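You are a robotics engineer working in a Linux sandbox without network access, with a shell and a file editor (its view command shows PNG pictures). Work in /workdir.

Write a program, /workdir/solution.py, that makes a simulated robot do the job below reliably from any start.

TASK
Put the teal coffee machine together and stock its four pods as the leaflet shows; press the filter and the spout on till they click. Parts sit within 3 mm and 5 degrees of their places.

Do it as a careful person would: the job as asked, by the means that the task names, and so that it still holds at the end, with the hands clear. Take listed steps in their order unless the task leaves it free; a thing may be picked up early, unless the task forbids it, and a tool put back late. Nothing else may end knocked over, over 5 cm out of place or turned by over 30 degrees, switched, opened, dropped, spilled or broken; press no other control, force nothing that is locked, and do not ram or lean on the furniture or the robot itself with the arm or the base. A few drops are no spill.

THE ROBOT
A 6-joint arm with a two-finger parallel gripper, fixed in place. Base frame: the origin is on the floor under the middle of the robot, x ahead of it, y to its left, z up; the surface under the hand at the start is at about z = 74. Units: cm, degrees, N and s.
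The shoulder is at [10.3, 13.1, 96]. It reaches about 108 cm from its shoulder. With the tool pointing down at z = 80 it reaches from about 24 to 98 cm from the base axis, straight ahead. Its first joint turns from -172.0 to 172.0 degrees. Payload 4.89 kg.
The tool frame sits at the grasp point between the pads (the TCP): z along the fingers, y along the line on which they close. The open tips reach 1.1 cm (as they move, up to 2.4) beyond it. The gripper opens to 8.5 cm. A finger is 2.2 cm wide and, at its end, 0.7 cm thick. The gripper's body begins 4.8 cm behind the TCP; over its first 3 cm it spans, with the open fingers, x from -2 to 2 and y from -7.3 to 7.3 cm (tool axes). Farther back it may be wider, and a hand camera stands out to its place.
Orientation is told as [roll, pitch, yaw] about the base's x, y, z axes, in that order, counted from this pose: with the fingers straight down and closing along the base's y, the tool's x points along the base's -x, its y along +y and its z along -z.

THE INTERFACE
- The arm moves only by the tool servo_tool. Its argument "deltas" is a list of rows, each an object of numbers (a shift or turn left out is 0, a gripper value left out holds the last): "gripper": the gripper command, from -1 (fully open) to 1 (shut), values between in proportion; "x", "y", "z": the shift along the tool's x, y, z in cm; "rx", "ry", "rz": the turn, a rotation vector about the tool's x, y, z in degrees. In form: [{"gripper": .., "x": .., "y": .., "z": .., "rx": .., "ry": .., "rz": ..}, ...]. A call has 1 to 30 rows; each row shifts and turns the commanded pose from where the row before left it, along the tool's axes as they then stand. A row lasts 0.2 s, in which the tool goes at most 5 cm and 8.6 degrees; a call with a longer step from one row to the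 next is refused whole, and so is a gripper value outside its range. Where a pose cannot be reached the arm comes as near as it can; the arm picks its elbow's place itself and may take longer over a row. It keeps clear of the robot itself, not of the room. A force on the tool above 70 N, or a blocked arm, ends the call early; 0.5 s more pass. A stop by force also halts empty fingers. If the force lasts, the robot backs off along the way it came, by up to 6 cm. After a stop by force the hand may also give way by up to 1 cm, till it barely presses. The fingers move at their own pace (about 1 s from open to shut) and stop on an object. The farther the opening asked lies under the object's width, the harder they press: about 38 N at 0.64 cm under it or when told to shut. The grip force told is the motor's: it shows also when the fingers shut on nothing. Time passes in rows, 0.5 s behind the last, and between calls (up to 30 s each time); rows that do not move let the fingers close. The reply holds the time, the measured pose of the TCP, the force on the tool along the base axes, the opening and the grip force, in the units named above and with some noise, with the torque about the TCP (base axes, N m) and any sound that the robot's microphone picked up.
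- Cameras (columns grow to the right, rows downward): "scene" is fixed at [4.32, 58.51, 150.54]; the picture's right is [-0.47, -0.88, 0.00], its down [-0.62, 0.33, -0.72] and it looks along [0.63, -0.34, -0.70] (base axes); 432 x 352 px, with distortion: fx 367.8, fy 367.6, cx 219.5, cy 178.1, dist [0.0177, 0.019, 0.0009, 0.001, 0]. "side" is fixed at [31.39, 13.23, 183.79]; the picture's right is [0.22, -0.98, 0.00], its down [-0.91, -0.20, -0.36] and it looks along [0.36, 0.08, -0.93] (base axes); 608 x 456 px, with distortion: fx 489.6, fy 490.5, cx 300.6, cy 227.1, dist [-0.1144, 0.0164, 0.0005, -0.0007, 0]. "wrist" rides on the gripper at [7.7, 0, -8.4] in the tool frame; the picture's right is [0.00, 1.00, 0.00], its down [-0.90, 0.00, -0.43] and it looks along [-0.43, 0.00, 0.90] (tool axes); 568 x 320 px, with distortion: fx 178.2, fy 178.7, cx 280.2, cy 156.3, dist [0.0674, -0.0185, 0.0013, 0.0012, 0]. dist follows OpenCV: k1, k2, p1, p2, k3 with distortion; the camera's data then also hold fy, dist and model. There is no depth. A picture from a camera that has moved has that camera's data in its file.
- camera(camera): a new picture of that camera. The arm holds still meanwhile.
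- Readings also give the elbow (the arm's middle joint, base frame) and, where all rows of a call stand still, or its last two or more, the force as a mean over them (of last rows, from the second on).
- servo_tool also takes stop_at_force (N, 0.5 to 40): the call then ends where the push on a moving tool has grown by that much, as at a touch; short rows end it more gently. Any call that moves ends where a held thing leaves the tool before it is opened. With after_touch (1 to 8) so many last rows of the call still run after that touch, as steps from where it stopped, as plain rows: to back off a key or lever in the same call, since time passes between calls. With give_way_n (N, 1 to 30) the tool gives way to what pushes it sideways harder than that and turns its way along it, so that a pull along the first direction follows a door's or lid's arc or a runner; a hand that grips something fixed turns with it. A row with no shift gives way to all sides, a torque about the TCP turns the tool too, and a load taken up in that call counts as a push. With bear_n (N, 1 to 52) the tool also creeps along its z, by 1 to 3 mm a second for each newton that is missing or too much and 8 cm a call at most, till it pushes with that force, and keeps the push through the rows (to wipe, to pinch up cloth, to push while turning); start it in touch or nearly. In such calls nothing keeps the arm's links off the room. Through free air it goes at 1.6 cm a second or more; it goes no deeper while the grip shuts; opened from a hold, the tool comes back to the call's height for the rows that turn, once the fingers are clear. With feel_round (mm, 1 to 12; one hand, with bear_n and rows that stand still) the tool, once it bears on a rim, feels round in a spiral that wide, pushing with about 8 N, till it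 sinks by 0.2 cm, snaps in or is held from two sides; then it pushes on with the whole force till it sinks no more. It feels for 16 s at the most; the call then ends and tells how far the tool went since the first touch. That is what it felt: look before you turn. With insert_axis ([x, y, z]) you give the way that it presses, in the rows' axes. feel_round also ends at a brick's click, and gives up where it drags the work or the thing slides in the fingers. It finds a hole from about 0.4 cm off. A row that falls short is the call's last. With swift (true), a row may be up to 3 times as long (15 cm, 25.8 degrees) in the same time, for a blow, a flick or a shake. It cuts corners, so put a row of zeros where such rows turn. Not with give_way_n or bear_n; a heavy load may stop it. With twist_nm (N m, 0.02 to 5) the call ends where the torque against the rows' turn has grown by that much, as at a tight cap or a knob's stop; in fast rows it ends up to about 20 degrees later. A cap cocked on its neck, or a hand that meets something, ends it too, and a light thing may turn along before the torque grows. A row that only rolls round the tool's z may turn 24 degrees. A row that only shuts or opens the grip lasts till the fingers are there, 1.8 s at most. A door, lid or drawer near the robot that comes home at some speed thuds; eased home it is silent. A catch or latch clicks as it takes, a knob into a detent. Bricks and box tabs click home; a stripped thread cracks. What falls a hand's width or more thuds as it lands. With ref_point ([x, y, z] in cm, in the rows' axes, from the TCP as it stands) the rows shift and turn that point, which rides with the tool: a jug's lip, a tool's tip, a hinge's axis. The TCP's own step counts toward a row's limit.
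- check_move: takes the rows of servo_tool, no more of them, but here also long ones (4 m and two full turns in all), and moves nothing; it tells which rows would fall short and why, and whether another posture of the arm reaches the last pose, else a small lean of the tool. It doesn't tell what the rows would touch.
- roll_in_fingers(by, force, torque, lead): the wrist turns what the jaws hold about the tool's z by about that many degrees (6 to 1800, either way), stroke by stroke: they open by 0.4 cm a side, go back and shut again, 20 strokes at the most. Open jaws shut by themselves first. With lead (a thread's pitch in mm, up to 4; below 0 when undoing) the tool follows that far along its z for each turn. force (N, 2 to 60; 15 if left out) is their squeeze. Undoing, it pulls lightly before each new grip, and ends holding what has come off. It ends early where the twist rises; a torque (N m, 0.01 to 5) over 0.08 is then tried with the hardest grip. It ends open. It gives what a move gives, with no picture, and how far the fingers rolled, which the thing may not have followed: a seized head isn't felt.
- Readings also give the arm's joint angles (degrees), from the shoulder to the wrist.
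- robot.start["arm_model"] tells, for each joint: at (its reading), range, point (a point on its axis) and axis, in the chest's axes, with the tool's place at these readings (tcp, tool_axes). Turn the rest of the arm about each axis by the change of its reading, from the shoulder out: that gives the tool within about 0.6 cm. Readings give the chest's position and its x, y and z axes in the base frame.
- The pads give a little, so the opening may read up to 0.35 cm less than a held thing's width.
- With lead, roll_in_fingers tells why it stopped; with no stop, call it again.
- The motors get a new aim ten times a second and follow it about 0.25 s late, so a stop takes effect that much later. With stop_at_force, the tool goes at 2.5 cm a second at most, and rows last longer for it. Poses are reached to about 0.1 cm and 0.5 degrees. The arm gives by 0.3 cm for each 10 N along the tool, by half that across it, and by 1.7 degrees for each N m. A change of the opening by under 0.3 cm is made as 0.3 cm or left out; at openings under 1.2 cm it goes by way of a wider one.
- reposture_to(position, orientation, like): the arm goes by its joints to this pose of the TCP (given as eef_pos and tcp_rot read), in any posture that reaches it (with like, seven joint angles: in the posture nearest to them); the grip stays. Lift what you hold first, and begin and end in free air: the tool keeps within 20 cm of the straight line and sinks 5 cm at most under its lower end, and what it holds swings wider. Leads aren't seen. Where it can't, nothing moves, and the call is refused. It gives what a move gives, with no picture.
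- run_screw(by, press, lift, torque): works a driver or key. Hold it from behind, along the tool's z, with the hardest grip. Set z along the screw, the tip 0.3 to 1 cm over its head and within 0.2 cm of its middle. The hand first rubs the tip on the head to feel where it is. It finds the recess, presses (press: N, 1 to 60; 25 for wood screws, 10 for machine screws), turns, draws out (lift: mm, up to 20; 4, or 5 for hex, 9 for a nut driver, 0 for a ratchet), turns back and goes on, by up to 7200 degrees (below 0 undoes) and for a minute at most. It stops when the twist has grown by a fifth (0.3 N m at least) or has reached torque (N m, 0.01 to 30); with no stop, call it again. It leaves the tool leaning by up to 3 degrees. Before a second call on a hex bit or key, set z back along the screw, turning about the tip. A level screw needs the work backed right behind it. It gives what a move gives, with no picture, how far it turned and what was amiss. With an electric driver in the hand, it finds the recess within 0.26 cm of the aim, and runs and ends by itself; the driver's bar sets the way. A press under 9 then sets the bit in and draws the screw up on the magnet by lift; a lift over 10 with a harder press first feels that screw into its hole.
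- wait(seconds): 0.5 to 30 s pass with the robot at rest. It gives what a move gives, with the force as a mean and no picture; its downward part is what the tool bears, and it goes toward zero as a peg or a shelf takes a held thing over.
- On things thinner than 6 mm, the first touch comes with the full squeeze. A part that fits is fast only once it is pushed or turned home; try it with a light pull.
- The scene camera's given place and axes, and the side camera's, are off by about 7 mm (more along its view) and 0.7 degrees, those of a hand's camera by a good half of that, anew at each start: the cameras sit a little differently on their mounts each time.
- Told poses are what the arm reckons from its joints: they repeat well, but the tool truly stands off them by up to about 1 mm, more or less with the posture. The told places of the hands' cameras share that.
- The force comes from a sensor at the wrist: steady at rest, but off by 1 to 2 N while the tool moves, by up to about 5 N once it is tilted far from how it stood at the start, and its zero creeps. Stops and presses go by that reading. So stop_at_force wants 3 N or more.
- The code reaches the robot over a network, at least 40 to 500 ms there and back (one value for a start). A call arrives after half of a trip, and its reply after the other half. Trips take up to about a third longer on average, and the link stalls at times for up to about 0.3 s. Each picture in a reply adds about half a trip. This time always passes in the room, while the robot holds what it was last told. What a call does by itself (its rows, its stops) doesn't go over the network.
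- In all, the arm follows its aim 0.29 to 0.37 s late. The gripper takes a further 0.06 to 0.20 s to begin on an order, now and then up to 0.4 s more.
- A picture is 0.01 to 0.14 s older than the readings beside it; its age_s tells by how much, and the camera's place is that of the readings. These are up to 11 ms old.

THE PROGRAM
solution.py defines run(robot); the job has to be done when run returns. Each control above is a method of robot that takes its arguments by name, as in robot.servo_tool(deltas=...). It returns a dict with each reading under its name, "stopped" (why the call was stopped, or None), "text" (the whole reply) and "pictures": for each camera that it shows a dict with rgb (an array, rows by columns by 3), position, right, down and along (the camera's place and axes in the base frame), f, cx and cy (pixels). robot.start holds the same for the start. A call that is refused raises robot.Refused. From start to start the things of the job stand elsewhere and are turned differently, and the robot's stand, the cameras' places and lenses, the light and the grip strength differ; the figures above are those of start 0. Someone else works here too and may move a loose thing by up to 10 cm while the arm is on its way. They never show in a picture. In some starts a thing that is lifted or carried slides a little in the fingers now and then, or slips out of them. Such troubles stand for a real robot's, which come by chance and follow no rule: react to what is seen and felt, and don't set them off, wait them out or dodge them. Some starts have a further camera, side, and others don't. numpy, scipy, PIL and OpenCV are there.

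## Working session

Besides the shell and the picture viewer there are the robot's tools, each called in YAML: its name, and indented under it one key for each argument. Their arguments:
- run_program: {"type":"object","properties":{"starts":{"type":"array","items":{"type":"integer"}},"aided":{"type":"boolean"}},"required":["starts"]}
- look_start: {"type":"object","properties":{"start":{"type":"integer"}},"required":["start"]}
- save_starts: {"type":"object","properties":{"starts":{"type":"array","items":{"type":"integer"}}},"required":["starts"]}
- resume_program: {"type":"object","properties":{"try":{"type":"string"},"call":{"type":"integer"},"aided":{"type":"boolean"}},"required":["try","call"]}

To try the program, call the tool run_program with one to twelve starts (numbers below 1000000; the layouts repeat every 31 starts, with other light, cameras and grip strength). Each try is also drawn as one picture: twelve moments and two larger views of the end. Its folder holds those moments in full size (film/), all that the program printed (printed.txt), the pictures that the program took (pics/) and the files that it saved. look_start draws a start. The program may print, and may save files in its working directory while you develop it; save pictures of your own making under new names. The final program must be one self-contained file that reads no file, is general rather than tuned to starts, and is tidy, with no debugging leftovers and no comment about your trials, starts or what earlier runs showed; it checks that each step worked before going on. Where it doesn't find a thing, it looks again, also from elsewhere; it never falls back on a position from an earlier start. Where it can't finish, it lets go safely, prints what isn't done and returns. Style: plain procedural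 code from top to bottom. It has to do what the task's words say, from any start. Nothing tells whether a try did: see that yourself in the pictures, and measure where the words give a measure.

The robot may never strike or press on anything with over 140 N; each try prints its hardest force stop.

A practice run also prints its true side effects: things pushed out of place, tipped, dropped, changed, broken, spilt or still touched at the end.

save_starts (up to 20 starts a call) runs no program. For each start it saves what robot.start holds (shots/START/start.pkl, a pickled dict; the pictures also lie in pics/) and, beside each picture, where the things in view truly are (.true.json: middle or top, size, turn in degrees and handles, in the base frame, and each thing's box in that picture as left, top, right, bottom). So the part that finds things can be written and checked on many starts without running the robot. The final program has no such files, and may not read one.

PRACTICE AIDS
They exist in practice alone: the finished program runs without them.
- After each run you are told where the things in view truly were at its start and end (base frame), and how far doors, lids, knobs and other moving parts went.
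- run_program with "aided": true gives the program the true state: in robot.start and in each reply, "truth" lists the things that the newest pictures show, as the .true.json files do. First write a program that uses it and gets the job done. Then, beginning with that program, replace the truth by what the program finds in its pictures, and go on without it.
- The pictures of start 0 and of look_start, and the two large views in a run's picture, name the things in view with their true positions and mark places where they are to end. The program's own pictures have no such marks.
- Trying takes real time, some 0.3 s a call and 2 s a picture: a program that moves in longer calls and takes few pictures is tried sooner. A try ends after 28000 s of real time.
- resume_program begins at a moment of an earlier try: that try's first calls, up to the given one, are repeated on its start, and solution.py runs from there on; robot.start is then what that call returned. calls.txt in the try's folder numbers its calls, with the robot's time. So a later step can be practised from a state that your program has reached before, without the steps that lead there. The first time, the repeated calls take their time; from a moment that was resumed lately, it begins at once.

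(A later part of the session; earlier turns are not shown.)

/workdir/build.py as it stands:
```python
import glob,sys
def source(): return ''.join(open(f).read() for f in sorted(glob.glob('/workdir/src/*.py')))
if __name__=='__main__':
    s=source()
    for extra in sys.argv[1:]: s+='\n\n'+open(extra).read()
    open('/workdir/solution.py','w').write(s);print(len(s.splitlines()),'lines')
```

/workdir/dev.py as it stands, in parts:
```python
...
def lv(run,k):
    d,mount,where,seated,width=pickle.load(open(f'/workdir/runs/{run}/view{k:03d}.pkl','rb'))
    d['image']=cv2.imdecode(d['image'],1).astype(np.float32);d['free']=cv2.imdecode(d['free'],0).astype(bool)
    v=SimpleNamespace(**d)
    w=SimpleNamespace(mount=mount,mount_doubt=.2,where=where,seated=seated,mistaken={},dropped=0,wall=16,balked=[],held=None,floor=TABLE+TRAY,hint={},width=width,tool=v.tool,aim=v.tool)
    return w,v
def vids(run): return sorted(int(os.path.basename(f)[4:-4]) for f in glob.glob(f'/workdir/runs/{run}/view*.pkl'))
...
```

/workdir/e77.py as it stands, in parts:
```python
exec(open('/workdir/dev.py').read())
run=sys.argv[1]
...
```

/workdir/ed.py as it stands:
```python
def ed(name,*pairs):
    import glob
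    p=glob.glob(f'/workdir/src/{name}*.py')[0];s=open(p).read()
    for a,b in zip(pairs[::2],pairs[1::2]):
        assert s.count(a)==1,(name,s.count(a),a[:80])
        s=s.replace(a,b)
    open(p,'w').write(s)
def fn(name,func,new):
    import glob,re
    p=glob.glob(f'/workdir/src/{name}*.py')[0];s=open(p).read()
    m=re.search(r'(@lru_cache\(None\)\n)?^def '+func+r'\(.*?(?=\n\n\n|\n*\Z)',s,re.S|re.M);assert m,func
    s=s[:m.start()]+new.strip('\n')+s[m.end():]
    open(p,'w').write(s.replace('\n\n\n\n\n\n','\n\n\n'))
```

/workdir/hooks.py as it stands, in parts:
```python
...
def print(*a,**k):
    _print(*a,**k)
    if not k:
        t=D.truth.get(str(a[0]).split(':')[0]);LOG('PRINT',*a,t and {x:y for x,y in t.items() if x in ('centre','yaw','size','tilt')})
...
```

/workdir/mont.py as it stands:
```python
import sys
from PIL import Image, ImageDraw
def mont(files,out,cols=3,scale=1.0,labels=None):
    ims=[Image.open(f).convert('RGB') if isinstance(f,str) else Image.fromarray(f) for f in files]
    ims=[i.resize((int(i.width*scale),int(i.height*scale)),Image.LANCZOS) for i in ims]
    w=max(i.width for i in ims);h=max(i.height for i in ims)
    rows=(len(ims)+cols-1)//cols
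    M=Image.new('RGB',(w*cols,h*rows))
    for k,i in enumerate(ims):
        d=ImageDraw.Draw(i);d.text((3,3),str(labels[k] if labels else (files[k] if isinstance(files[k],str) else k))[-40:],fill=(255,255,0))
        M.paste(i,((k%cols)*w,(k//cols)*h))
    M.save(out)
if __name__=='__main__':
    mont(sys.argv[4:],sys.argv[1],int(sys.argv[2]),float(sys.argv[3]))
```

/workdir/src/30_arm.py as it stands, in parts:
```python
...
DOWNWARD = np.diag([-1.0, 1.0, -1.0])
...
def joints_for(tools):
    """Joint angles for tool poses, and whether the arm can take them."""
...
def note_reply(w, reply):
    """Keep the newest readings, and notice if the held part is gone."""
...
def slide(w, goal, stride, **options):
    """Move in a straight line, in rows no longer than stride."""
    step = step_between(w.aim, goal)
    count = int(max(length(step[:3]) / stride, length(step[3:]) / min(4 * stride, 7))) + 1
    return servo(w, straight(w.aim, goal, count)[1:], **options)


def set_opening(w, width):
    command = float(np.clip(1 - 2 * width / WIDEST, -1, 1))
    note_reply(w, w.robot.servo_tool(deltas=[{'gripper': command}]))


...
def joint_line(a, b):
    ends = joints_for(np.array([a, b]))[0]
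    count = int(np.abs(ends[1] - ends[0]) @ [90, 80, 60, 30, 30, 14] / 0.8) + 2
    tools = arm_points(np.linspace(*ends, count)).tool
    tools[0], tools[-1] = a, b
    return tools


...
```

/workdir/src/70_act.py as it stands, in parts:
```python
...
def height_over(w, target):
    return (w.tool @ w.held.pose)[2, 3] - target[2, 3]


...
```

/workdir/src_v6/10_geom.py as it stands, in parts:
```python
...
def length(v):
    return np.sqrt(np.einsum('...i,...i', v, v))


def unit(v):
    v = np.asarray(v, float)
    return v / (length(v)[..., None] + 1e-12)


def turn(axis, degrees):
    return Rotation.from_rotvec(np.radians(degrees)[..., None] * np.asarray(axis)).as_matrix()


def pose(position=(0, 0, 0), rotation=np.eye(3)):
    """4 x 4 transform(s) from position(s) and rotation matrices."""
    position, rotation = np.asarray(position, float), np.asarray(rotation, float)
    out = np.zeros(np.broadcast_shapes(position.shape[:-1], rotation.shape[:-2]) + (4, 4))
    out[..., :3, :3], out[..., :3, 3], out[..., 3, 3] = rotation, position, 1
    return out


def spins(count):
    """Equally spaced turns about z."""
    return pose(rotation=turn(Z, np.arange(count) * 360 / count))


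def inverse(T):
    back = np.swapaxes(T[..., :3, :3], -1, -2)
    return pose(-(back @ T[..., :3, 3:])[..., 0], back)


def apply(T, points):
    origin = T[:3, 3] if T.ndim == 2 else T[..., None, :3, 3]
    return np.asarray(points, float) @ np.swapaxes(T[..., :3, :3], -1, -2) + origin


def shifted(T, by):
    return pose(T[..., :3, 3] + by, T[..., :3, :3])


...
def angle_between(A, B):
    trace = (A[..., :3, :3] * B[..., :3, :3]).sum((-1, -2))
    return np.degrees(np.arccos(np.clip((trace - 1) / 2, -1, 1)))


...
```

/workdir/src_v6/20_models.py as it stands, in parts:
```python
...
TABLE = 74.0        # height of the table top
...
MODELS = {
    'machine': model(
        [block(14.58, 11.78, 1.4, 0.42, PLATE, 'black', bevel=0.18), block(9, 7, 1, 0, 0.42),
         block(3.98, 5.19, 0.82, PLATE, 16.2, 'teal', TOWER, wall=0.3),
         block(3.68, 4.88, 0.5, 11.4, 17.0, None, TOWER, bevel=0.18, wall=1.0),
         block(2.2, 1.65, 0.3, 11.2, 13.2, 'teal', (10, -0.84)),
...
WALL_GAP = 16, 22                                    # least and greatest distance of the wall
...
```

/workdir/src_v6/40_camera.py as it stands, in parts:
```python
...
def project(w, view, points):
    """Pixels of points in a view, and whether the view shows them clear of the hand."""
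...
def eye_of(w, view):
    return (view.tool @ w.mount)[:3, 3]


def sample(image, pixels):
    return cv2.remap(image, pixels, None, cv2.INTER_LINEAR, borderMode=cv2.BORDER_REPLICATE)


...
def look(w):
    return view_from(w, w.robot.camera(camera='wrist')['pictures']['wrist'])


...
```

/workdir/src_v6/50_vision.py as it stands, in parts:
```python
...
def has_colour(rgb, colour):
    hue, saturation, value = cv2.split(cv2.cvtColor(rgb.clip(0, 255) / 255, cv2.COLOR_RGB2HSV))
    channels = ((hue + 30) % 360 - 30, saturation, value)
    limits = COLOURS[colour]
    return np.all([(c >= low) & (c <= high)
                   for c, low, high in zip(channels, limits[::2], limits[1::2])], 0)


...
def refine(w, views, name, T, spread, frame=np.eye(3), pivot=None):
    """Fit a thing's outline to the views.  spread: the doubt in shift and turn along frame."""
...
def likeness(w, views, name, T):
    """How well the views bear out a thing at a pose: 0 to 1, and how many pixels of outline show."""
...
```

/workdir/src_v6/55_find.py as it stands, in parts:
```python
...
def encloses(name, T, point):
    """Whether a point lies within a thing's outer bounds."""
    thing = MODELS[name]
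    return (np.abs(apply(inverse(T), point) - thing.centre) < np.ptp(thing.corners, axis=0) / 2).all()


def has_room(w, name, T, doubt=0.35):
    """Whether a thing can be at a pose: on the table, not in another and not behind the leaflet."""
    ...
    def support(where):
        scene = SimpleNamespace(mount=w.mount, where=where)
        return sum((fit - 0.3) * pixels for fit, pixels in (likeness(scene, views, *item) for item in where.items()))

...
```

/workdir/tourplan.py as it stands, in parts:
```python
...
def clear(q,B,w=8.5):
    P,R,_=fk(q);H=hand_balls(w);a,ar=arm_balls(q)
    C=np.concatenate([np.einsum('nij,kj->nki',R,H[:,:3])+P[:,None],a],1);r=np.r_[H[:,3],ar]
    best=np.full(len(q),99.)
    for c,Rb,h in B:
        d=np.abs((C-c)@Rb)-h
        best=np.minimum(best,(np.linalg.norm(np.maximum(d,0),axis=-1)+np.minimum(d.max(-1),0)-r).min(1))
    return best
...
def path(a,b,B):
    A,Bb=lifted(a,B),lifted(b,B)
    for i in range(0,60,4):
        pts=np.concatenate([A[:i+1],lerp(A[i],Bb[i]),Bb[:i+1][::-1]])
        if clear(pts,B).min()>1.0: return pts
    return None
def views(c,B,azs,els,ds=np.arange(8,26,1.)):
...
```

```bash
cd /workdir && cat src/50_vision.py; sed -n 194,200p runs/023_start408/log.txt | cut -c1-200
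```

```text
# ---------------------------------------------------------------- seeing the things

COLOURS = {   # ranges of hue (degrees, from -30), saturation and value
    'black': (-30, 330, 0, 1, 0, 0.36), 'grey': (-30, 330, 0, 0.27, 0.14, 0.8),
    'white': (-30, 330, 0, 0.44, 0.34, 1), 'red': (-30, 14, 0.45, 1, 0.2, 1),
    'orange': (14, 40, 0.5, 1, 0.15, 1), 'gold': (31, 60, 0.42, 1, 0.25, 1),
    'green': (80, 155, 0.3, 1, 0.12, 1), 'teal': (145, 210, 0.17, 1, 0.05, 0.7),
    'clear': (110, 235, 0.04, 0.65, 0.2, 1), 'blue': (200, 240, 0.35, 1, 0.15, 1),
    'purple': (250, 320, 0.25, 1, 0.12, 1), 'slate': (-30, 330, 0, 0.45, 0.04, 0.62),
    'table': (10, 70, 0.06, 0.9, 0.36, 1)}


def has_colour(rgb, colour):
    hue, saturation, value = cv2.split(cv2.cvtColor(rgb.clip(0, 255) / 255, cv2.COLOR_RGB2HSV))
    channels = ((hue + 30) % 360 - 30, saturation, value)
    limits = COLOURS[colour]
    return np.all([(c >= low) & (c <= high)
                   for c, low, high in zip(channels, limits[::2], limits[1::2])], 0)


def unhidden(w, view, name, T, points):
    """Pixels of a thing's points, and which of them the view shows."""
    pixels, shown = project(w, view, points)
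    shown[shown] = ~hidden(eye_of(w, view), points[shown], {**w.where, **view.load, name: T})
    return pixels, shown


def skin_in(w, view, name, T):
    """Pixels of the points on a thing's faces, and which of them show and face the camera."""
    skin = MODELS[name].skin
    points = apply(T, skin.at)
    pixels, shown = unhidden(w, view, name, T, points)
    return pixels, shown & ((unit(eye_of(w, view) - points) @ T[:3, :3] * skin.normal).sum(1) > 0.4)


def edge_profiles(w, view, name, T, reach):
    """The picture's contrast across each visible piece of a thing's outline, in half pixels."""
    edges, camera = MODELS[name].edges, view.tool @ w.mount
    sight = apply(inverse(T), camera[:3, 3]) - edges.at
    chosen = np.nonzero((sight * edges.first).sum(1) * (sight * edges.second).sum(1) < 0)[0]
    points = apply(T, edges.at[chosen])
    pixels, shown = unhidden(w, view, name, T, points)
    chosen, points, pixels = chosen[shown], points[shown], pixels[shown]
    if len(chosen) < 4:
        return None
    tangent = project(w, view, points + 0.1 * edges.along[chosen] @ T[:3, :3].T)[0] - pixels
    weight = np.minimum(10 * length(tangent) * edges.length[chosen], 4)
    tangent = unit(tangent)
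    normal = tangent[:, ::-1] * [1, -1]
    local = apply(inverse(camera), points)
    slope = np.c_[normal, -(normal * local[:, :2]).sum(1) / local[:, 2]] * view.lens[0, 0] / local[:, 2:]
    across = np.arange(-reach - 0.5, reach + 0.6, 0.5)[:, None] * normal[:, None] + pixels[:, None]
    strips = [cv2.remap(view.image, (across + k * tangent[:, None]).astype(np.float32), None,
                        cv2.INTER_CUBIC, borderMode=cv2.BORDER_REPLICATE) for k in (-1, 0, 1)]
    strip = sum(strips) / 3
    contrast = length(strip[:, 2:] - strip[:, :-2])
    lengthwise = length(strips[2] - strips[0])[:, 1:-1] / 2
    crest = contrast / (maximum_filter1d(contrast, 7, axis=1) + 1e-6)
    return SimpleNamespace(points=points, slope=slope @ camera[:3, :3].T, weight=weight, contrast=contrast,
                           ridge=crest ** 3 * ((contrast - lengthwise - 1) / (contrast + 4)).clip(0))


def outline_in(w, views, name, T, reach):
    """The edge profiles of all views together, or None where none shows the thing."""
    parts = [vars(p) for p in (edge_profiles(w, view, name, T, reach) for view in views) if p]
    return parts and SimpleNamespace(**{k: np.concatenate([p[k] for p in parts]) for k in parts[0]})


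def nearest_edges(seen):
    """For each profile, how many pixels off its edge lies and how far it is to be trusted."""
    offsets = (np.arange(seen.ridge.shape[1]) - seen.ridge.shape[1] // 2) / 2
    peak = (seen.ridge * np.exp(-offsets ** 2 / 8))[:, 1:-1].argmax(1) + 1
    rows = np.arange(len(peak))
    a, b, c = [seen.contrast[rows, peak + k] for k in (-1, 0, 1)]
    offset = offsets[peak] + 0.25 * np.clip((c - a) / np.maximum(2 * b - a - c, 1e-3), -2, 2)
    return offset, seen.weight * seen.ridge[rows, peak] / (1 + (offset / 0.8) ** 2)


def levers(seen, centre):
    """Pixels by which each edge moves for a cm of shift and a degree of turn about a centre."""
    return np.c_[seen.slope, np.radians(np.cross(seen.points - centre, seen.slope))]


def refine(w, views, name, T, spread, frame=np.eye(3), pivot=None):
    """Fit a thing's outline to the views.  spread: the doubt in shift and turn along frame."""
    pivot = MODELS[name].centre if pivot is None else pivot
    scale = np.kron(np.eye(2), frame) * np.asarray(spread, float)
    seen = outline_in(w, views, name, T, 1)
    if not seen:
        return T
    reach = int(np.clip(2.5 * length(levers(seen, apply(T, pivot)) @ scale).max(), 3, 30))
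    seen = outline_in(w, views, name, T, reach)
    effect = (2 * levers(seen, apply(T, pivot)) @ scale).astype(np.float32)
    random, best = np.random.default_rng(0), np.zeros(6)
    for width in (1.2, 0.5, 0.2):
        ridge = gaussian_filter1d(seen.ridge, 0.5 + 0.15 * reach * width, axis=1)
        trials = best + width * random.normal(size=(500, 6)) * (np.arange(500) > 0)[:, None]
        columns = (effect @ trials.T + 2 * reach + 0.5).astype(int).clip(0, 4 * reach)
        votes = seen.weight @ np.take_along_axis(ridge, columns, 1) / seen.weight.sum()
        best = trials[(votes - 0.003 * (trials ** 2).sum(1)).argmax()]
    for _ in range(3):
        fitted = nudged(T, scale @ best, pivot)
        seen = outline_in(w, views, name, fitted, 3)
        if not seen:
            return T
        offset, trust = nearest_edges(seen)
        effect = levers(seen, apply(fitted, pivot)) @ scale
        weighted = 0.25 * effect.T * trust
        best = best + np.linalg.solve(weighted @ effect + np.eye(6), weighted @ offset - best)
    return nudged(T, scale @ best, pivot)


def likeness(w, views, name, T):
    """How well the views bear out a thing at a pose: 0 to 1, and how many pixels of outline show."""
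    seen = outline_in(w, views, name, T, 3)
    if not seen:
        return 0.0, 0.0
    edges = np.average(seen.ridge[:, 5:8].max(1), weights=seen.weight)
    skin, right, visible = MODELS[name].skin, [np.ones(1)], 1
    for view in views:
        pixels, shown = skin_in(w, view, name, T)
        visible += shown.sum()
        for colour in set(skin.colour[shown]) & set(COLOURS) - {'clear'}:
            right.append(has_colour(sample(view.image, pixels[None, shown & (skin.colour == colour)]), colour)[0])
    right = np.concatenate(right)
    wrong = max(0.7 - right.mean(), 0) * min(2.5 * len(right) / visible, 1)
    return edges * (1 - wrong), seen.weight.sum()


@lru_cache(None)
def resting_poses(name):
    """The ways a thing can rest on a level surface at z = 0, the most upright first."""
    thing = MODELS[name]
    if name == 'leaflet':
        return [LEAFLET_LEAN]
    hull = ConvexHull(thing.corners)
    found = []
    for plane in sorted(np.unique(hull.equations.round(4), axis=0).tolist(), key=lambda p: p[2]):
        down = unit(plane[:3])
        T = pose(-plane[3] * Z - swing(down, -Z) @ thing.centre * [1, 1, 0], swing(down, -Z))
        corners = apply(T, thing.corners)
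        feet = corners[corners[:, 2] < 0.06, :2] - apply(T, thing.balance)[:2]
        steady = ConvexHull(feet, qhull_options='QJ').equations[:, 2].max() < -0.05
        alike = [(spins(thing.turns)[:, :3, :3] @ -other[2, :3] @ down).max() > 0.97 for other in found]
        if steady and not any(alike):
            found.append(T)
    return found + [pose(STAND * Z)] * (name == 'spout')


def usual_poses(name):
    """The ways a thing rests if it hasn't been dropped."""
    return resting_poses(name)[:None if name in TOPPLY else 1]


def wedged_poses(name):
    """A thing at all leans, and at all heights at which it could be caught on others."""
    thing, poses = MODELS[name], []
    for tilt in range(0, 181, 20):
        count = max(1, round(18 * np.sin(np.radians(tilt)) / thing.turns))
        for lean in turn(X, tilt) @ turn(Z, np.arange(count) * 360 / thing.turns / count):
            poses += [pose(z * Z - lean @ thing.centre, lean) for z in np.arange(1.2, 22, 1.2)]
    return poses


def top_view(name, T):
    """Edge points with their heading, and coloured points, of a thing seen from above."""
    thing = MODELS[name]
    edges, skin, up = thing.edges, thing.skin, T[2, :3]
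    first, second = edges.first @ up, edges.second @ up
    rim = (np.maximum(first, second) > 0.15) & (np.minimum(first, second) <= 0.15)
    rim &= (np.abs(edges.along @ up) < 0.9) & ~hidden(500 * Z, apply(T, edges.at), {name: T})
    total = np.cumsum(edges.length * rim)
    count = int(min(10 + 12 * thing.radius, 200))
    chosen = np.searchsorted(total, (np.arange(count) + 0.5) * total[-1] / count)
    along = edges.along[chosen] @ T[:3, :3].T
    top = (skin.normal @ up > 0.4) & np.isin(skin.colour, list(COLOURS))
    top = np.nonzero(top & ~hidden(500 * Z, apply(T, skin.at), {name: T}))[0]
    alike = [top[skin.colour[top] == colour] for colour in set(skin.colour[top])]
    patches = [(apply(T, skin.at[group[::len(group) // 16 + 1]]), skin.colour[group[0]]) for group in alike]
    return apply(T, edges.at[chosen]), np.degrees(np.arctan2(along[:, 1], along[:, 0])), patches


def level_grid(centre, half, cell, height):
    """Points on a level square round centre."""
    steps = np.arange(-half, half + 1) * cell
    return np.stack(np.broadcast_arrays(centre[0] + steps, centre[1] + steps[:, None], height), -1)


def flat_pictures(w, views, grid):
    """The views laid on a level grid, each with the trust due to its cells."""
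    images, trusts = [], []
    for view in views:
        pixels, shown = project(w, view, grid)
        sight = eye_of(w, view) - grid
        images.append(sample(view.image, pixels))
        trusts.append(shown * sight[..., 2].clip(0) ** 4 / length(sight) ** 6)
    trusts = np.array(trusts, np.float32)
    return images, trusts / (trusts.sum(0) + 1e-9)


def edge_field(image):
    """Edge strength and direction as complex numbers whose angle is twice the edge's heading."""
    gx, gy = cv2.Sobel(image, -1, 1, 0, scale=1 / 8), cv2.Sobel(image, -1, 0, 1, scale=1 / 8)
    field = (gy * gy - gx * gx).sum(-1) - 2j * (gx * gy).sum(-1)
    return field / (np.abs(field) + 8 * np.sqrt(np.abs(field)) + 16)


def candidates(w, views, names, centre, radius, ways, floor):
    """Likely poses of things lying in these ways round centre: (score, name, pose), best first."""
    size = max(MODELS[name].radius for name in names)
    cell = max(0.3, size / 30)
    inner, border = int(radius / cell), int(1.5 * size / cell) + 2
    others = {name: T for name, T in w.where.items() if name not in (*names, 'leaflet') and names[0] in STEPS}

    def grid(k):
        return level_grid(centre, inner + border, cell, floor + 2 * cell * k)

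    @lru_cache(None)
    def level(k):
        flats = list(zip(*flat_pictures(w, views, grid(k))))
        field = sum(edge_field(image) * t for image, t in flats).astype(np.complex64)
        return [(np.uint8(image), np.float16(t)) for image, t in flats], field

    @lru_cache(None)
    def layer(k, cue):
        flats, field = level(k)
        if cue == 'uncovered':
            return ~hidden(np.r_[centre[:2], 900], grid(k).reshape(-1, 3), others).reshape(field.shape)
        if cue in COLOURS:
            return sum(has_colour(np.float32(image), cue) * np.float32(t) for image, t in flats)
        facing = (field * np.exp(-2j * np.radians(15 * cue))).real.astype(np.float32)
        return cv2.GaussianBlur(facing, (0, 0), 0.6)

    def mean_over(points, cues):
        total = np.zeros((2 * inner + 1, 2 * inner + 1), np.float32)
        for (x, y, k), cue in zip(np.rint(points / [cell, cell, 2 * cell]).astype(int).tolist(), cues):
            total += layer(k, cue)[border + y:border + y + len(total), border + x:border + x + len(total)]
        return total / len(points)

    found = []
    for name in names:
        thing = MODELS[name]
        for rest in ways(name):
            points, headings, patches = top_view(name, rest)
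            body = apply(rest, 0.8 * thing.skin.solid[::14] + 0.2 * thing.centre)
            period = 360 / thing.turns if abs(rest[2, 2]) > 0.999 else 360
            yaws = np.arange(0, period, 15 if period == 15 else min(130 * cell / thing.radius, 15))
            scores = []
            for yaw, spin in zip(yaws, turn(Z, yaws)):
                score = mean_over(points @ spin.T, (np.rint((headings + yaw) / 15).astype(int) % 12).tolist())
                score *= mean_over(body @ spin.T, ['uncovered'] * len(body)) ** 6
                for spots, colour in patches:
                    share = mean_over(spots @ spin.T, [colour] * len(spots))
                    score *= (0.1 + 0.9 * share) ** (0.75 / len(patches))
                scores.append(score)
            score, best_yaw = np.max(scores, 0), yaws[np.argmax(scores, 0)]
            score *= 0.55 if rest[2, 2] < 0.9 or ways is wedged_poses else 1
            for _ in range(3):
                y, x = np.unravel_index(score.argmax(), score.shape)
                at = [centre[0] + (x - inner) * cell, centre[1] + (y - inner) * cell, floor]
                found.append((score[y, x], name, pose(at, turn(Z, best_yaw[y, x])) @ rest))
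                cv2.circle(score, (int(x), int(y)), 6, -1, -1)
    return sorted(found, key=lambda item: -item[0])
[414]     15 stop_at=5 F [0.0, -0.1, -0.1] M [-0.12, -0.07, 0.04] w 2.6 at [-0.02  0.03  0.28] | stopped in row 14: FORCE
[415]   hold [ 0.02 -0.    0.02  0.    0.04 -0.  ] [  0.52 106.06] w 2.6 
[416]     14 stop_at=12 F [0.1, 0.5, 0.6] M [-0.11, -0.02, 0.04] w 2.6 at [-0.02  0.    0.25] | stopped in row 8: FORCE
[417]     5 bear_n=10 feel_ro=4 F [-0.2, 1.6, -0.4] M [0.01, -0.06, 0.04] w 2.6 at [ 0.07 -0.12  0.25] | the tool went since the first touch: [-0.06, -0.22, 0.0] stopped in row 5: it sank and bears ag
[420]   hold [ 0.01 -0.01  0.01  0.01  0.01  0.  ] [  0.55 112.03] w 2.6 
[420]   machine True [ 0.02 -0.02  0.03  0.03 -0.02 -0.09] [   0.68 1565.27] err [-0.07  0.03 -0.03] yaw -0.3
[422]     16 stop_at=5 F [0.6, 0.4, 0.9] M [-0.06, 0.01, 0.03] w 2.6 at [0.02 0.   0.19] | stopped in row 16: FORCE
```

```bash
cd /workdir && export OMP_NUM_THREADS=1 && sed -n 30,80p dev.py && cat > e78.py <<'EOF'
exec(open('/workdir/dev.py').read())
runs={}
for d in sorted(glob.glob('runs/0[12]*_start*')):
    r=os.path.basename(d)
    if glob.glob(d+'/state*') and len(glob.glob(d+'/view*'))>60: runs[int(r.split('start')[1])%31]=r
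print(sorted(runs), [l for l in range(31) if l not in runs])
tiles=[]
for l,r in sorted(runs.items()):
    best=None
    for i in vids(r)[8:]:
        d=pickle.load(open(f'runs/{r}/view{i:03d}.pkl','rb'))
        if 'leaflet' not in d[2]: continue
        T=d[2]['leaflet'];cam=d[0]['tool']@d[1];p=apply(T,(12,-10.35,0));s=cam[:3,3]-p
        loc=apply(inverse(cam),p)
        if loc[2]<=0 or abs(loc[0]/loc[2])>1.1 or not -0.7<loc[1]/loc[2]<0.1: continue
        q=(unit(s)@T[:3,2])/length(s)*length(loc)/loc[2]
        if best is None or q>best[0]: best=(q,i)
    w,v=lv(r,best[1]);T=w.where['leaflet']
    xs,ys=np.meshgrid(np.linspace(6,18,170),np.linspace(-5.5,-15,135))
    px,_=project(w,v,apply(T,np.stack([xs,ys,0*xs],-1)))
    im=sample(v.image,px).clip(0,255).astype(np.uint8).copy();cv2.putText(im,str(l),(3,14),0,.5,(255,0,0),1);tiles.append(im)
while len(tiles)%7: tiles.append(tiles[0]*0)
cv2.imwrite('v/a.png',np.vstack([np.hstack(tiles[i:i+7]) for i in range(0,len(tiles),7)])[...,::-1])
EOF
timeout 500 python3 e78.py
```

```text
    return w,view_from(w,p)
SHOTS=sorted(int(os.path.basename(d)) for d in glob.glob('/workdir/shots/*'))
def draw(w,v,where,im=None,scale=1,col=(255,255,0)):
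    im=cv2.resize(rgb(v,False),None,fx=scale,fy=scale,interpolation=cv2.INTER_CUBIC) if im is None else im
    for n,T in where.items():
        p=edge_profiles(w,v,n,T,1)
        if p is None: continue
        for u in (project(w,v,p.points)[0]+.5)*scale-.5: cv2.circle(im,tuple(int(q*16) for q in u),9,col,-1,cv2.LINE_AA,4)
    return im
def yaw_of(T): return np.degrees(np.arctan2(T[1,0],T[0,0]))
np.set_printoptions(suppress=True,linewidth=220,precision=2)
def crop(w,v,p,cm=7,px=220,gamma=.75,where=None):
    u=project(w,v,np.array([p]))[0][0];size=cm*v.lens[0,0]/apply(inverse(v.tool@w.mount),p)[2];k=px/2/size
    A=np.array([[k,0,px/2-k*u[0]],[0,k,px/2-k*u[1]]],float)
    im=cv2.warpAffine((255*(v.image.clip(0,255)/255)**gamma).astype(np.uint8),A,(px,px),flags=cv2.INTER_CUBIC)
    for n,T in (where or {}).items():
        e=edge_profiles(w,v,n,T,1)
        if e:
            for q in project(w,v,e.points)[0]@A[:,:2].T+A[:,2]: cv2.circle(im,tuple(int(a*16) for a in q),10,(255,255,0),-1,cv2.LINE_AA,4)
    return im
def lv(run,k):
    d,mount,where,seated,width=pickle.load(open(f'/workdir/runs/{run}/view{k:03d}.pkl','rb'))
    d['image']=cv2.imdecode(d['image'],1).astype(np.float32);d['free']=cv2.imdecode(d['free'],0).astype(bool)
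    v=SimpleNamespace(**d)
    w=SimpleNamespace(mount=mount,mount_doubt=.2,where=where,seated=seated,mistaken={},dropped=0,wall=16,balked=[],held=None,floor=TABLE+TRAY,hint={},width=width,tool=v.tool,aim=v.tool)
    return w,v
def vids(run): return sorted(int(os.path.basename(f)[4:-4]) for f in glob.glob(f'/workdir/runs/{run}/view*.pkl'))
def lstate(run,k):
    w=SimpleNamespace(**pickle.load(open(f'/workdir/runs/{run}/state{k:03d}.pkl','rb')))
    if w.held: w.held=SimpleNamespace(**w.held)
    w.wall=getattr(w,"wall",16);w.dropped=getattr(w,"dropped",0)
    return w
[0, 1, 2, 3, 4, 5, 6, 7, 8, 9, 10, 11, 12, 13, 14, 15, 16, 17, 18, 19, 20, 21, 22, 23, 24, 25, 26, 27, 28, 29, 30] []
```

View /workdir/v/a.png

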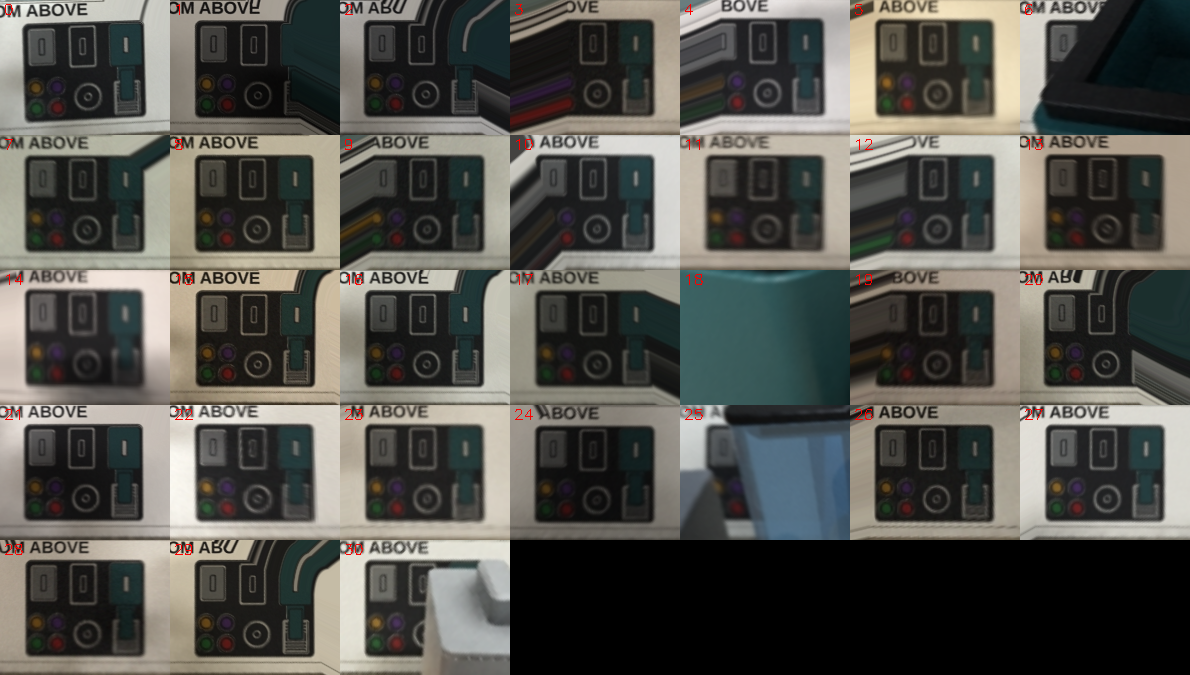

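```bash
cd /workdir && export OMP_NUM_THREADS=1 && sed -e 's/for l,r in sorted(runs.items()):/for l,r in [(l,runs[l]) for l in (3,6,18,25,30,10,12)]:/' -e 's/        q=(unit/        if hidden(cam[:3,3],apply(T,[(9,-12,.5),(9,-10,.5),(14,-10,.5)]),d[2]).any() or abs(loc[0]\/loc[2])>.8 or loc[1]\/loc[2]<-.6: continue\n        q=(unit/' e78.py > e79.py && timeout 500 python3 e79.py
```

```text
[0, 1, 2, 3, 4, 5, 6, 7, 8, 9, 10, 11, 12, 13, 14, 15, 16, 17, 18, 19, 20, 21, 22, 23, 24, 25, 26, 27, 28, 29, 30] []
```

View /workdir/v/a.png

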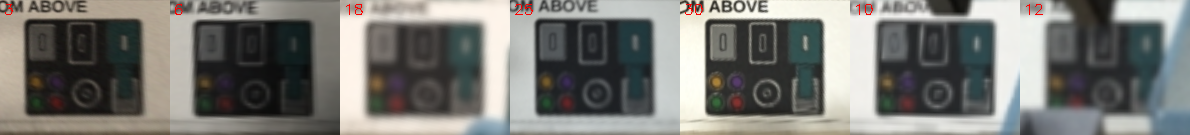

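```bash
cd /workdir && cat build.py && python3 - <<'EOF'
import glob,re,ast
src=''.join(open(f).read() for f in sorted(glob.glob('src/*.py')))
import collections
print(collections.Counter(min(len(l)//5*5,125) for l in src.split('\n') if len(l)>95))
for f in sorted(glob.glob('src/*.py')):
    for i,l in enumerate(open(f),1):
        if len(l.rstrip('\n'))>110: print(f,i,len(l)-1,l.rstrip())
tree=ast.parse(src)
names=collections.Counter(n.id for n in ast.walk(tree) if isinstance(n,ast.Name) and isinstance(n.ctx,ast.Load))
for n in tree.body:
    if isinstance(n,(ast.FunctionDef,ast.ClassDef)):
        if not names[n.name]: print('unused',n.name)
        if isinstance(n,ast.FunctionDef):
            if not ast.get_docstring(n): print('nodoc',n.name,end='; ')
            st={x.id for x in ast.walk(n) if isinstance(x,ast.Name) and isinstance(x.ctx,ast.Store)}|{a.arg for a in n.args.args}
            ld={x.id for x in ast.walk(n) if isinstance(x,ast.Name) and isinstance(x.ctx,ast.Load)}
            if st-ld-{'_'}: print('\nunused local',n.name,st-ld)
    elif isinstance(n,ast.Assign):
        for x in ast.walk(n):
            if isinstance(x,ast.Name) and isinstance(x.ctx,ast.Store) and not names[x.id]: print('unused',x.id)
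    elif isinstance(n,(ast.Import,ast.ImportFrom)):
        for a in n.names:
            if not names[a.asname or a.name]: print('unused import',a.name)
EOF
```

```text
import glob,sys
def source(): return ''.join(open(f).read() for f in sorted(glob.glob('/workdir/src/*.py')))
if __name__=='__main__':
    s=source()
    for extra in sys.argv[1:]: s+='\n\n'+open(extra).read()
    open('/workdir/solution.py','w').write(s);print(len(s.splitlines()),'lines')
Counter({95: 69, 100: 46, 105: 20, 110: 14, 115: 6})
src/50_vision.py 125 114             right.append(has_colour(sample(view.image, pixels[None, shown & (skin.colour == colour)]), colour)[0])
src/55_find.py 50 119             found.append((fit * np.sqrt(score) * pixels / np.hypot(pixels, min(25 * size, 150)) / (1 + sunk), name, T))
src/55_find.py 80 117         known = [np.abs(spin[:3, :3] - other.T @ flip).max() < 0.1 for other in flips for spin in spins(thing.turns)]
src/55_find.py 88 111         T = fits[np.argmax(scores + 0.04 * (angle_between(fits, T) < 45) + 0.02 * (np.arange(len(fits)) == 0))]
src/55_find.py 113 113         if ((np.abs(x) < 20) & (z < -1)).any() or not (left - 2 < along < right + 2 and front < deep < back + 4):
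src/55_find.py 118 114             inside, around = encloses(other, place, middle), encloses(name, T, apply(place, MODELS[other].centre))
src/55_find.py 119 116             nested = inside and (other in ('hood', 'tank') and name != 'filter' or around and other not in w.seated)
src/55_find.py 169 117         return sum((fit - 0.3) * pixels for fit, pixels in (likeness(scene, views, *item) for item in where.items()))
src/55_find.py 172 111         pixels = sum(7 * thing.radius * view.lens[0, 0] / length(eye_of(w, view) - T[:3, 3]) for view in views)
src/55_find.py 248 116     slide(w, shifted(w.aim, max(48 - length(outward), 0) * unit(outward) + max(TABLE + 36 - w.aim[2, 3], 0) * Z), 3)
src/55_find.py 251 111             if travel(w, pose(rotation=turn(Z, bearing)) @ pose((52, 0, TABLE + 36), turn(Y, -20) @ DOWNWARD)):
src/60_plan.py 98 115                 middle, low = apply(leaning @ rest, thing.centre), apply(leaning @ rest, thing.corners)[:, 2].min()
src/60_plan.py 176 112                                        pick=picks[batch[i], a[i].argmin()], place=places[j] if direct else None)
src/70_act.py 19 114     for shift in np.kron(np.arange(1.2, 5, 0.8)[:, None], [X, -X, Y, -Y]) if score < 0.6 and pixels > 150 else ():
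src/70_act.py 306 112             slide(w, shifted(w.aim, shift), 0.4, bear_n=7, give_way_n=12, insert_axis=(-w.tool[2, :3]).tolist())
nodoc length; nodoc unit; nodoc turn; nodoc inverse; nodoc apply; nodoc shifted; nodoc angle_between; nodoc tilt_of; nodoc ring; nodoc post; nodoc handle; nodoc rim; nodoc lid; nodoc pod; nodoc ball_row; nodoc set_opening; nodoc joint_line; nodoc eye_of; nodoc sample; nodoc look; nodoc has_colour; 
unused local has_room {'y', '_'}
nodoc finger_tips; nodoc height_over; unused run
nodoc run; 
```

```bash
cd /workdir && cp -r src src_v7 && cat > p2.py <<'EOF'
from ed import ed, fn
ed('50', '''            right.append(has_colour(sample(view.image, pixels[None, shown & (skin.colour == colour)]), colour)[0])
''', '''            rgb = sample(view.image, pixels[None, shown & (skin.colour == colour)])
            right.append(has_colour(rgb, colour)[0])
''', '''def has_colour(rgb, colour):
''', '''def has_colour(rgb, colour):
    """Which pixels have a named colour."""
''')
ed('55', '''            found.append((fit * np.sqrt(score) * pixels / np.hypot(pixels, min(25 * size, 150)) / (1 + sunk), name, T))
''', '''            shown = pixels / np.hypot(pixels, min(25 * size, 150))
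            found.append((fit * np.sqrt(score) * shown / (1 + sunk), name, T))
''', '''        known = [np.abs(spin[:3, :3] - other.T @ flip).max() < 0.1 for other in flips for spin in spins(thing.turns)]
''', '''        known = [np.abs(spin[:3, :3] - other.T @ flip).max() < 0.1
                 for other in flips for spin in spins(thing.turns)]
''', '''        T = fits[np.argmax(scores + 0.04 * (angle_between(fits, T) < 45) + 0.02 * (np.arange(len(fits)) == 0))]
''', '''        scores[0] += 0.02       # in doubt, keep to the pose so far
        T = fits[np.argmax(scores + 0.04 * (angle_between(fits, T) < 45))]
''', '''        x, y, z = apply(inverse(w.where['leaflet']) @ T, thing.corners).T
''', '''        x, _, z = apply(inverse(w.where['leaflet']) @ T, thing.corners).T
''', '''        if ((np.abs(x) < 20) & (z < -1)).any() or not (left - 2 < along < right + 2 and front < deep < back + 4):
''', '''        on_table = left - 2 < along < right + 2 and front < deep < back + 4
        if not on_table or ((np.abs(x) < 20) & (z < -1)).any():
''', '''            inside, around = encloses(other, place, middle), encloses(name, T, apply(place, MODELS[other].centre))
            nested = inside and (other in ('hood', 'tank') and name != 'filter' or around and other not in w.seated)
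''', '''            too_big = other in ('hood', 'tank') and name != 'filter'
            around = encloses(name, T, apply(place, MODELS[other].centre)) and other not in w.seated
            nested = encloses(other, place, middle) and (too_big or around)
'''.replace('too_big','cover'), '''        return sum((fit - 0.3) * pixels for fit, pixels in (likeness(scene, views, *item) for item in where.items()))
''', '''        fits = [likeness(scene, views, *item) for item in where.items()]
        return sum((fit - 0.3) * pixels for fit, pixels in fits)
''', '''        pixels = sum(7 * thing.radius * view.lens[0, 0] / length(eye_of(w, view) - T[:3, 3]) for view in views)
        return (support({**w.where, name: T}) - without) / pixels if has_room(w, name, T, 0.8) else -1
''', '''        if not has_room(w, name, T, 0.8):
            return -1
        pixels_per_cm = sum(view.lens[0, 0] / length(eye_of(w, view) - T[:3, 3]) for view in views)
        return (support({**w.where, name: T}) - without) / (7 * thing.radius * pixels_per_cm)
''', '''    slide(w, shifted(w.aim, max(48 - length(outward), 0) * unit(outward) + max(TABLE + 36 - w.aim[2, 3], 0) * Z), 3)
''', '''    out_and_up = max(48 - length(outward), 0) * unit(outward) + max(TABLE + 36 - w.aim[2, 3], 0) * Z
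    slide(w, shifted(w.aim, out_and_up), 3)
    ahead = pose((52, 0, TABLE + 36), turn(Y, -20) @ DOWNWARD)
''', '''pose(rotation=turn(Z, bearing)) @ pose((52, 0, TABLE + 36), turn(Y, -20) @ DOWNWARD)):''', '''pose(rotation=turn(Z, bearing)) @ ahead):''')
ed('60', '''                middle, low = apply(leaning @ rest, thing.centre), apply(leaning @ rest, thing.corners)[:, 2].min()
''', '''                middle = apply(leaning @ rest, thing.centre)
                low = apply(leaning @ rest, thing.corners)[:, 2].min()
''', '''                best = SimpleNamespace(cost=total[i, j], group=group, grasp=group.tools[batch[i]],
                                       pick=picks[batch[i], a[i].argmin()], place=places[j] if direct else None)
''', '''                best = SimpleNamespace(cost=total[i, j], group=group, grasp=group.tools[batch[i]],
                                       pick=chosen[i, 0], place=places[j] if direct else None)
''', '''            if direct:
                chosen = picks[batch, a.argmin(1), None]
                total += np.abs(joints_for(chosen)[0] - joints_for(puts[batch])[0])[..., 5] / 3
''', '''            chosen = picks[batch, a.argmin(1), None]
            if direct:
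                wrist_roll = (joints_for(chosen)[0] - joints_for(puts[batch])[0])[..., 5]
                total += np.abs(wrist_roll) / 3
''')
ed('70', '''    for shift in np.kron(np.arange(1.2, 5, 0.8)[:, None], [X, -X, Y, -Y]) if score < 0.6 and pixels > 150 else ():
        slid = refine(w, views[-1:], name, T @ pose(shift), spread)     # its sides would still fit
        if (np.array(likeness(w, views[-1:], name, slid)) > [score + 0.25, 0.6 * pixels]).all():
            return False
''', '''    if score < 0.6 and pixels > 150:    # had it been pushed lengthwise, its sides would still fit
        for shift in np.kron(np.arange(1.2, 5, 0.8)[:, None], [X, -X, Y, -Y]):
            slid = refine(w, views[-1:], name, T @ pose(shift), spread)
            if (np.array(likeness(w, views[-1:], name, slid)) > [score + 0.25, 0.6 * pixels]).all():
                return False
''', '''            slide(w, shifted(w.aim, shift), 0.4, bear_n=7, give_way_n=12, insert_axis=(-w.tool[2, :3]).tolist())
''', '''            slide(w, shifted(w.aim, shift), 0.4, bear_n=7, give_way_n=12, insert_axis=down_in_tool(w))
''', '''insert_axis=(-w.tool[2, :3]).tolist())
        if step.click''', '''insert_axis=down_in_tool(w))
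        if step.click''', '''def height_over(w, target):
    return (w.tool @ w.held.pose)[2, 3] - target[2, 3]
''', '''def height_over(w, target):
    """How high the held part is above a target."""
    return (w.tool @ w.held.pose)[2, 3] - target[2, 3]


def down_in_tool(w):
    """The downward direction along the tool's axes."""
    return (-w.tool[2, :3]).tolist()
''', '''def run(robot):
    w = SimpleNamespace(robot=robot, held=None, where={}, seated={}, hint={}, mistaken={}, balked=[],
                        clicked=False, dropped=0, floor=TABLE + 27, wall=WALL_GAP[0], mount_doubt=0.5)
    note_reply(w, robot.start)
    w.aim = w.tool
    picture = robot.start['pictures']['wrist']
    axes = Rotation.from_matrix(np.transpose([picture[key] for key in ('right', 'down', 'along')]))
    w.mount = inverse(w.tool) @ pose(picture['position'], axes.as_matrix())
    try:
''', '''def first_knowledge(robot):
    """All that is known of robot and room; the steps pass it round as w and keep it up to date."""
    w = SimpleNamespace(
        robot=robot,
        where={},           # the pose of each thing that is not in the hand
        held=None,          # the part in the hand, with its pose there
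        seated={},          # the finished parts, with their places on the machine
        hint={},            # where each part was last seen or felt
        mistaken={},        # where something else was taken for a part
        balked=[],          # grasps that failed on the present part
        clicked=False,      # whether a click was heard
        dropped=0,          # head room to keep over the things while a dropped part is missing
        floor=TABLE + 27,   # the height that the hand stays above
        wall=WALL_GAP[0],   # how far behind the leaflet the room is known to be free
        mount_doubt=0.5)    # how far the camera may sit from where it is thought to
    note_reply(w, robot.start)
    w.aim = w.tool
    picture = robot.start['pictures']['wrist']
    axes = Rotation.from_matrix(np.transpose([picture[key] for key in ('right', 'down', 'along')]))
    w.mount = inverse(w.tool) @ pose(picture['position'], axes.as_matrix())
    return w


def run(robot):
    """Find everything, put it together, look it over, and draw the hand clear."""
    w = first_knowledge(robot)
    try:
''')
ed('30', '''def set_opening(w, width):
''', '''def set_opening(w, width):
    """Move the fingers; at 0 they shut with their full force."""
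''', '''def joint_line(a, b):
''', '''def joint_line(a, b):
    """Tool poses from a to b with all joints turning evenly."""
''')
ed('40', '''def look(w):
''', '''def look(w):
    """A new view from where the hand is."""
''')
EOF
python3 p2.py && grep -n "cover" src/55_find.py && awk 'length>110{print FILENAME": "FNR": "length}' src/*.py; awk 'length>105{n++}END{print n}' src/*.py
```

```text
122:            cover = other in ('hood', 'tank') and name != 'filter'
124:            nested = encloses(other, place, middle) and (cover or around)
22
```

```bash
cd /workdir && python3 - <<'EOF'
from ed import ed
ed('55', "cover = other in ('hood', 'tank') and name != 'filter'\n", "empty = other in ('hood', 'tank') and name != 'filter'\n", "(cover or around)", "(empty or around)")
EOF
export OMP_NUM_THREADS=1; python3 build.py hooks.py && python3 e21.py 023_start404 023_start413
du -sh runs; df -h /workdir | tail -1
```

```text
2051 lines
023_start404 10 
023_start413 10 spout m0.35 alt0.28 d0.0 tilt76
8.3G	runs
/dev/vda        252G   11G   72G  13% /
```

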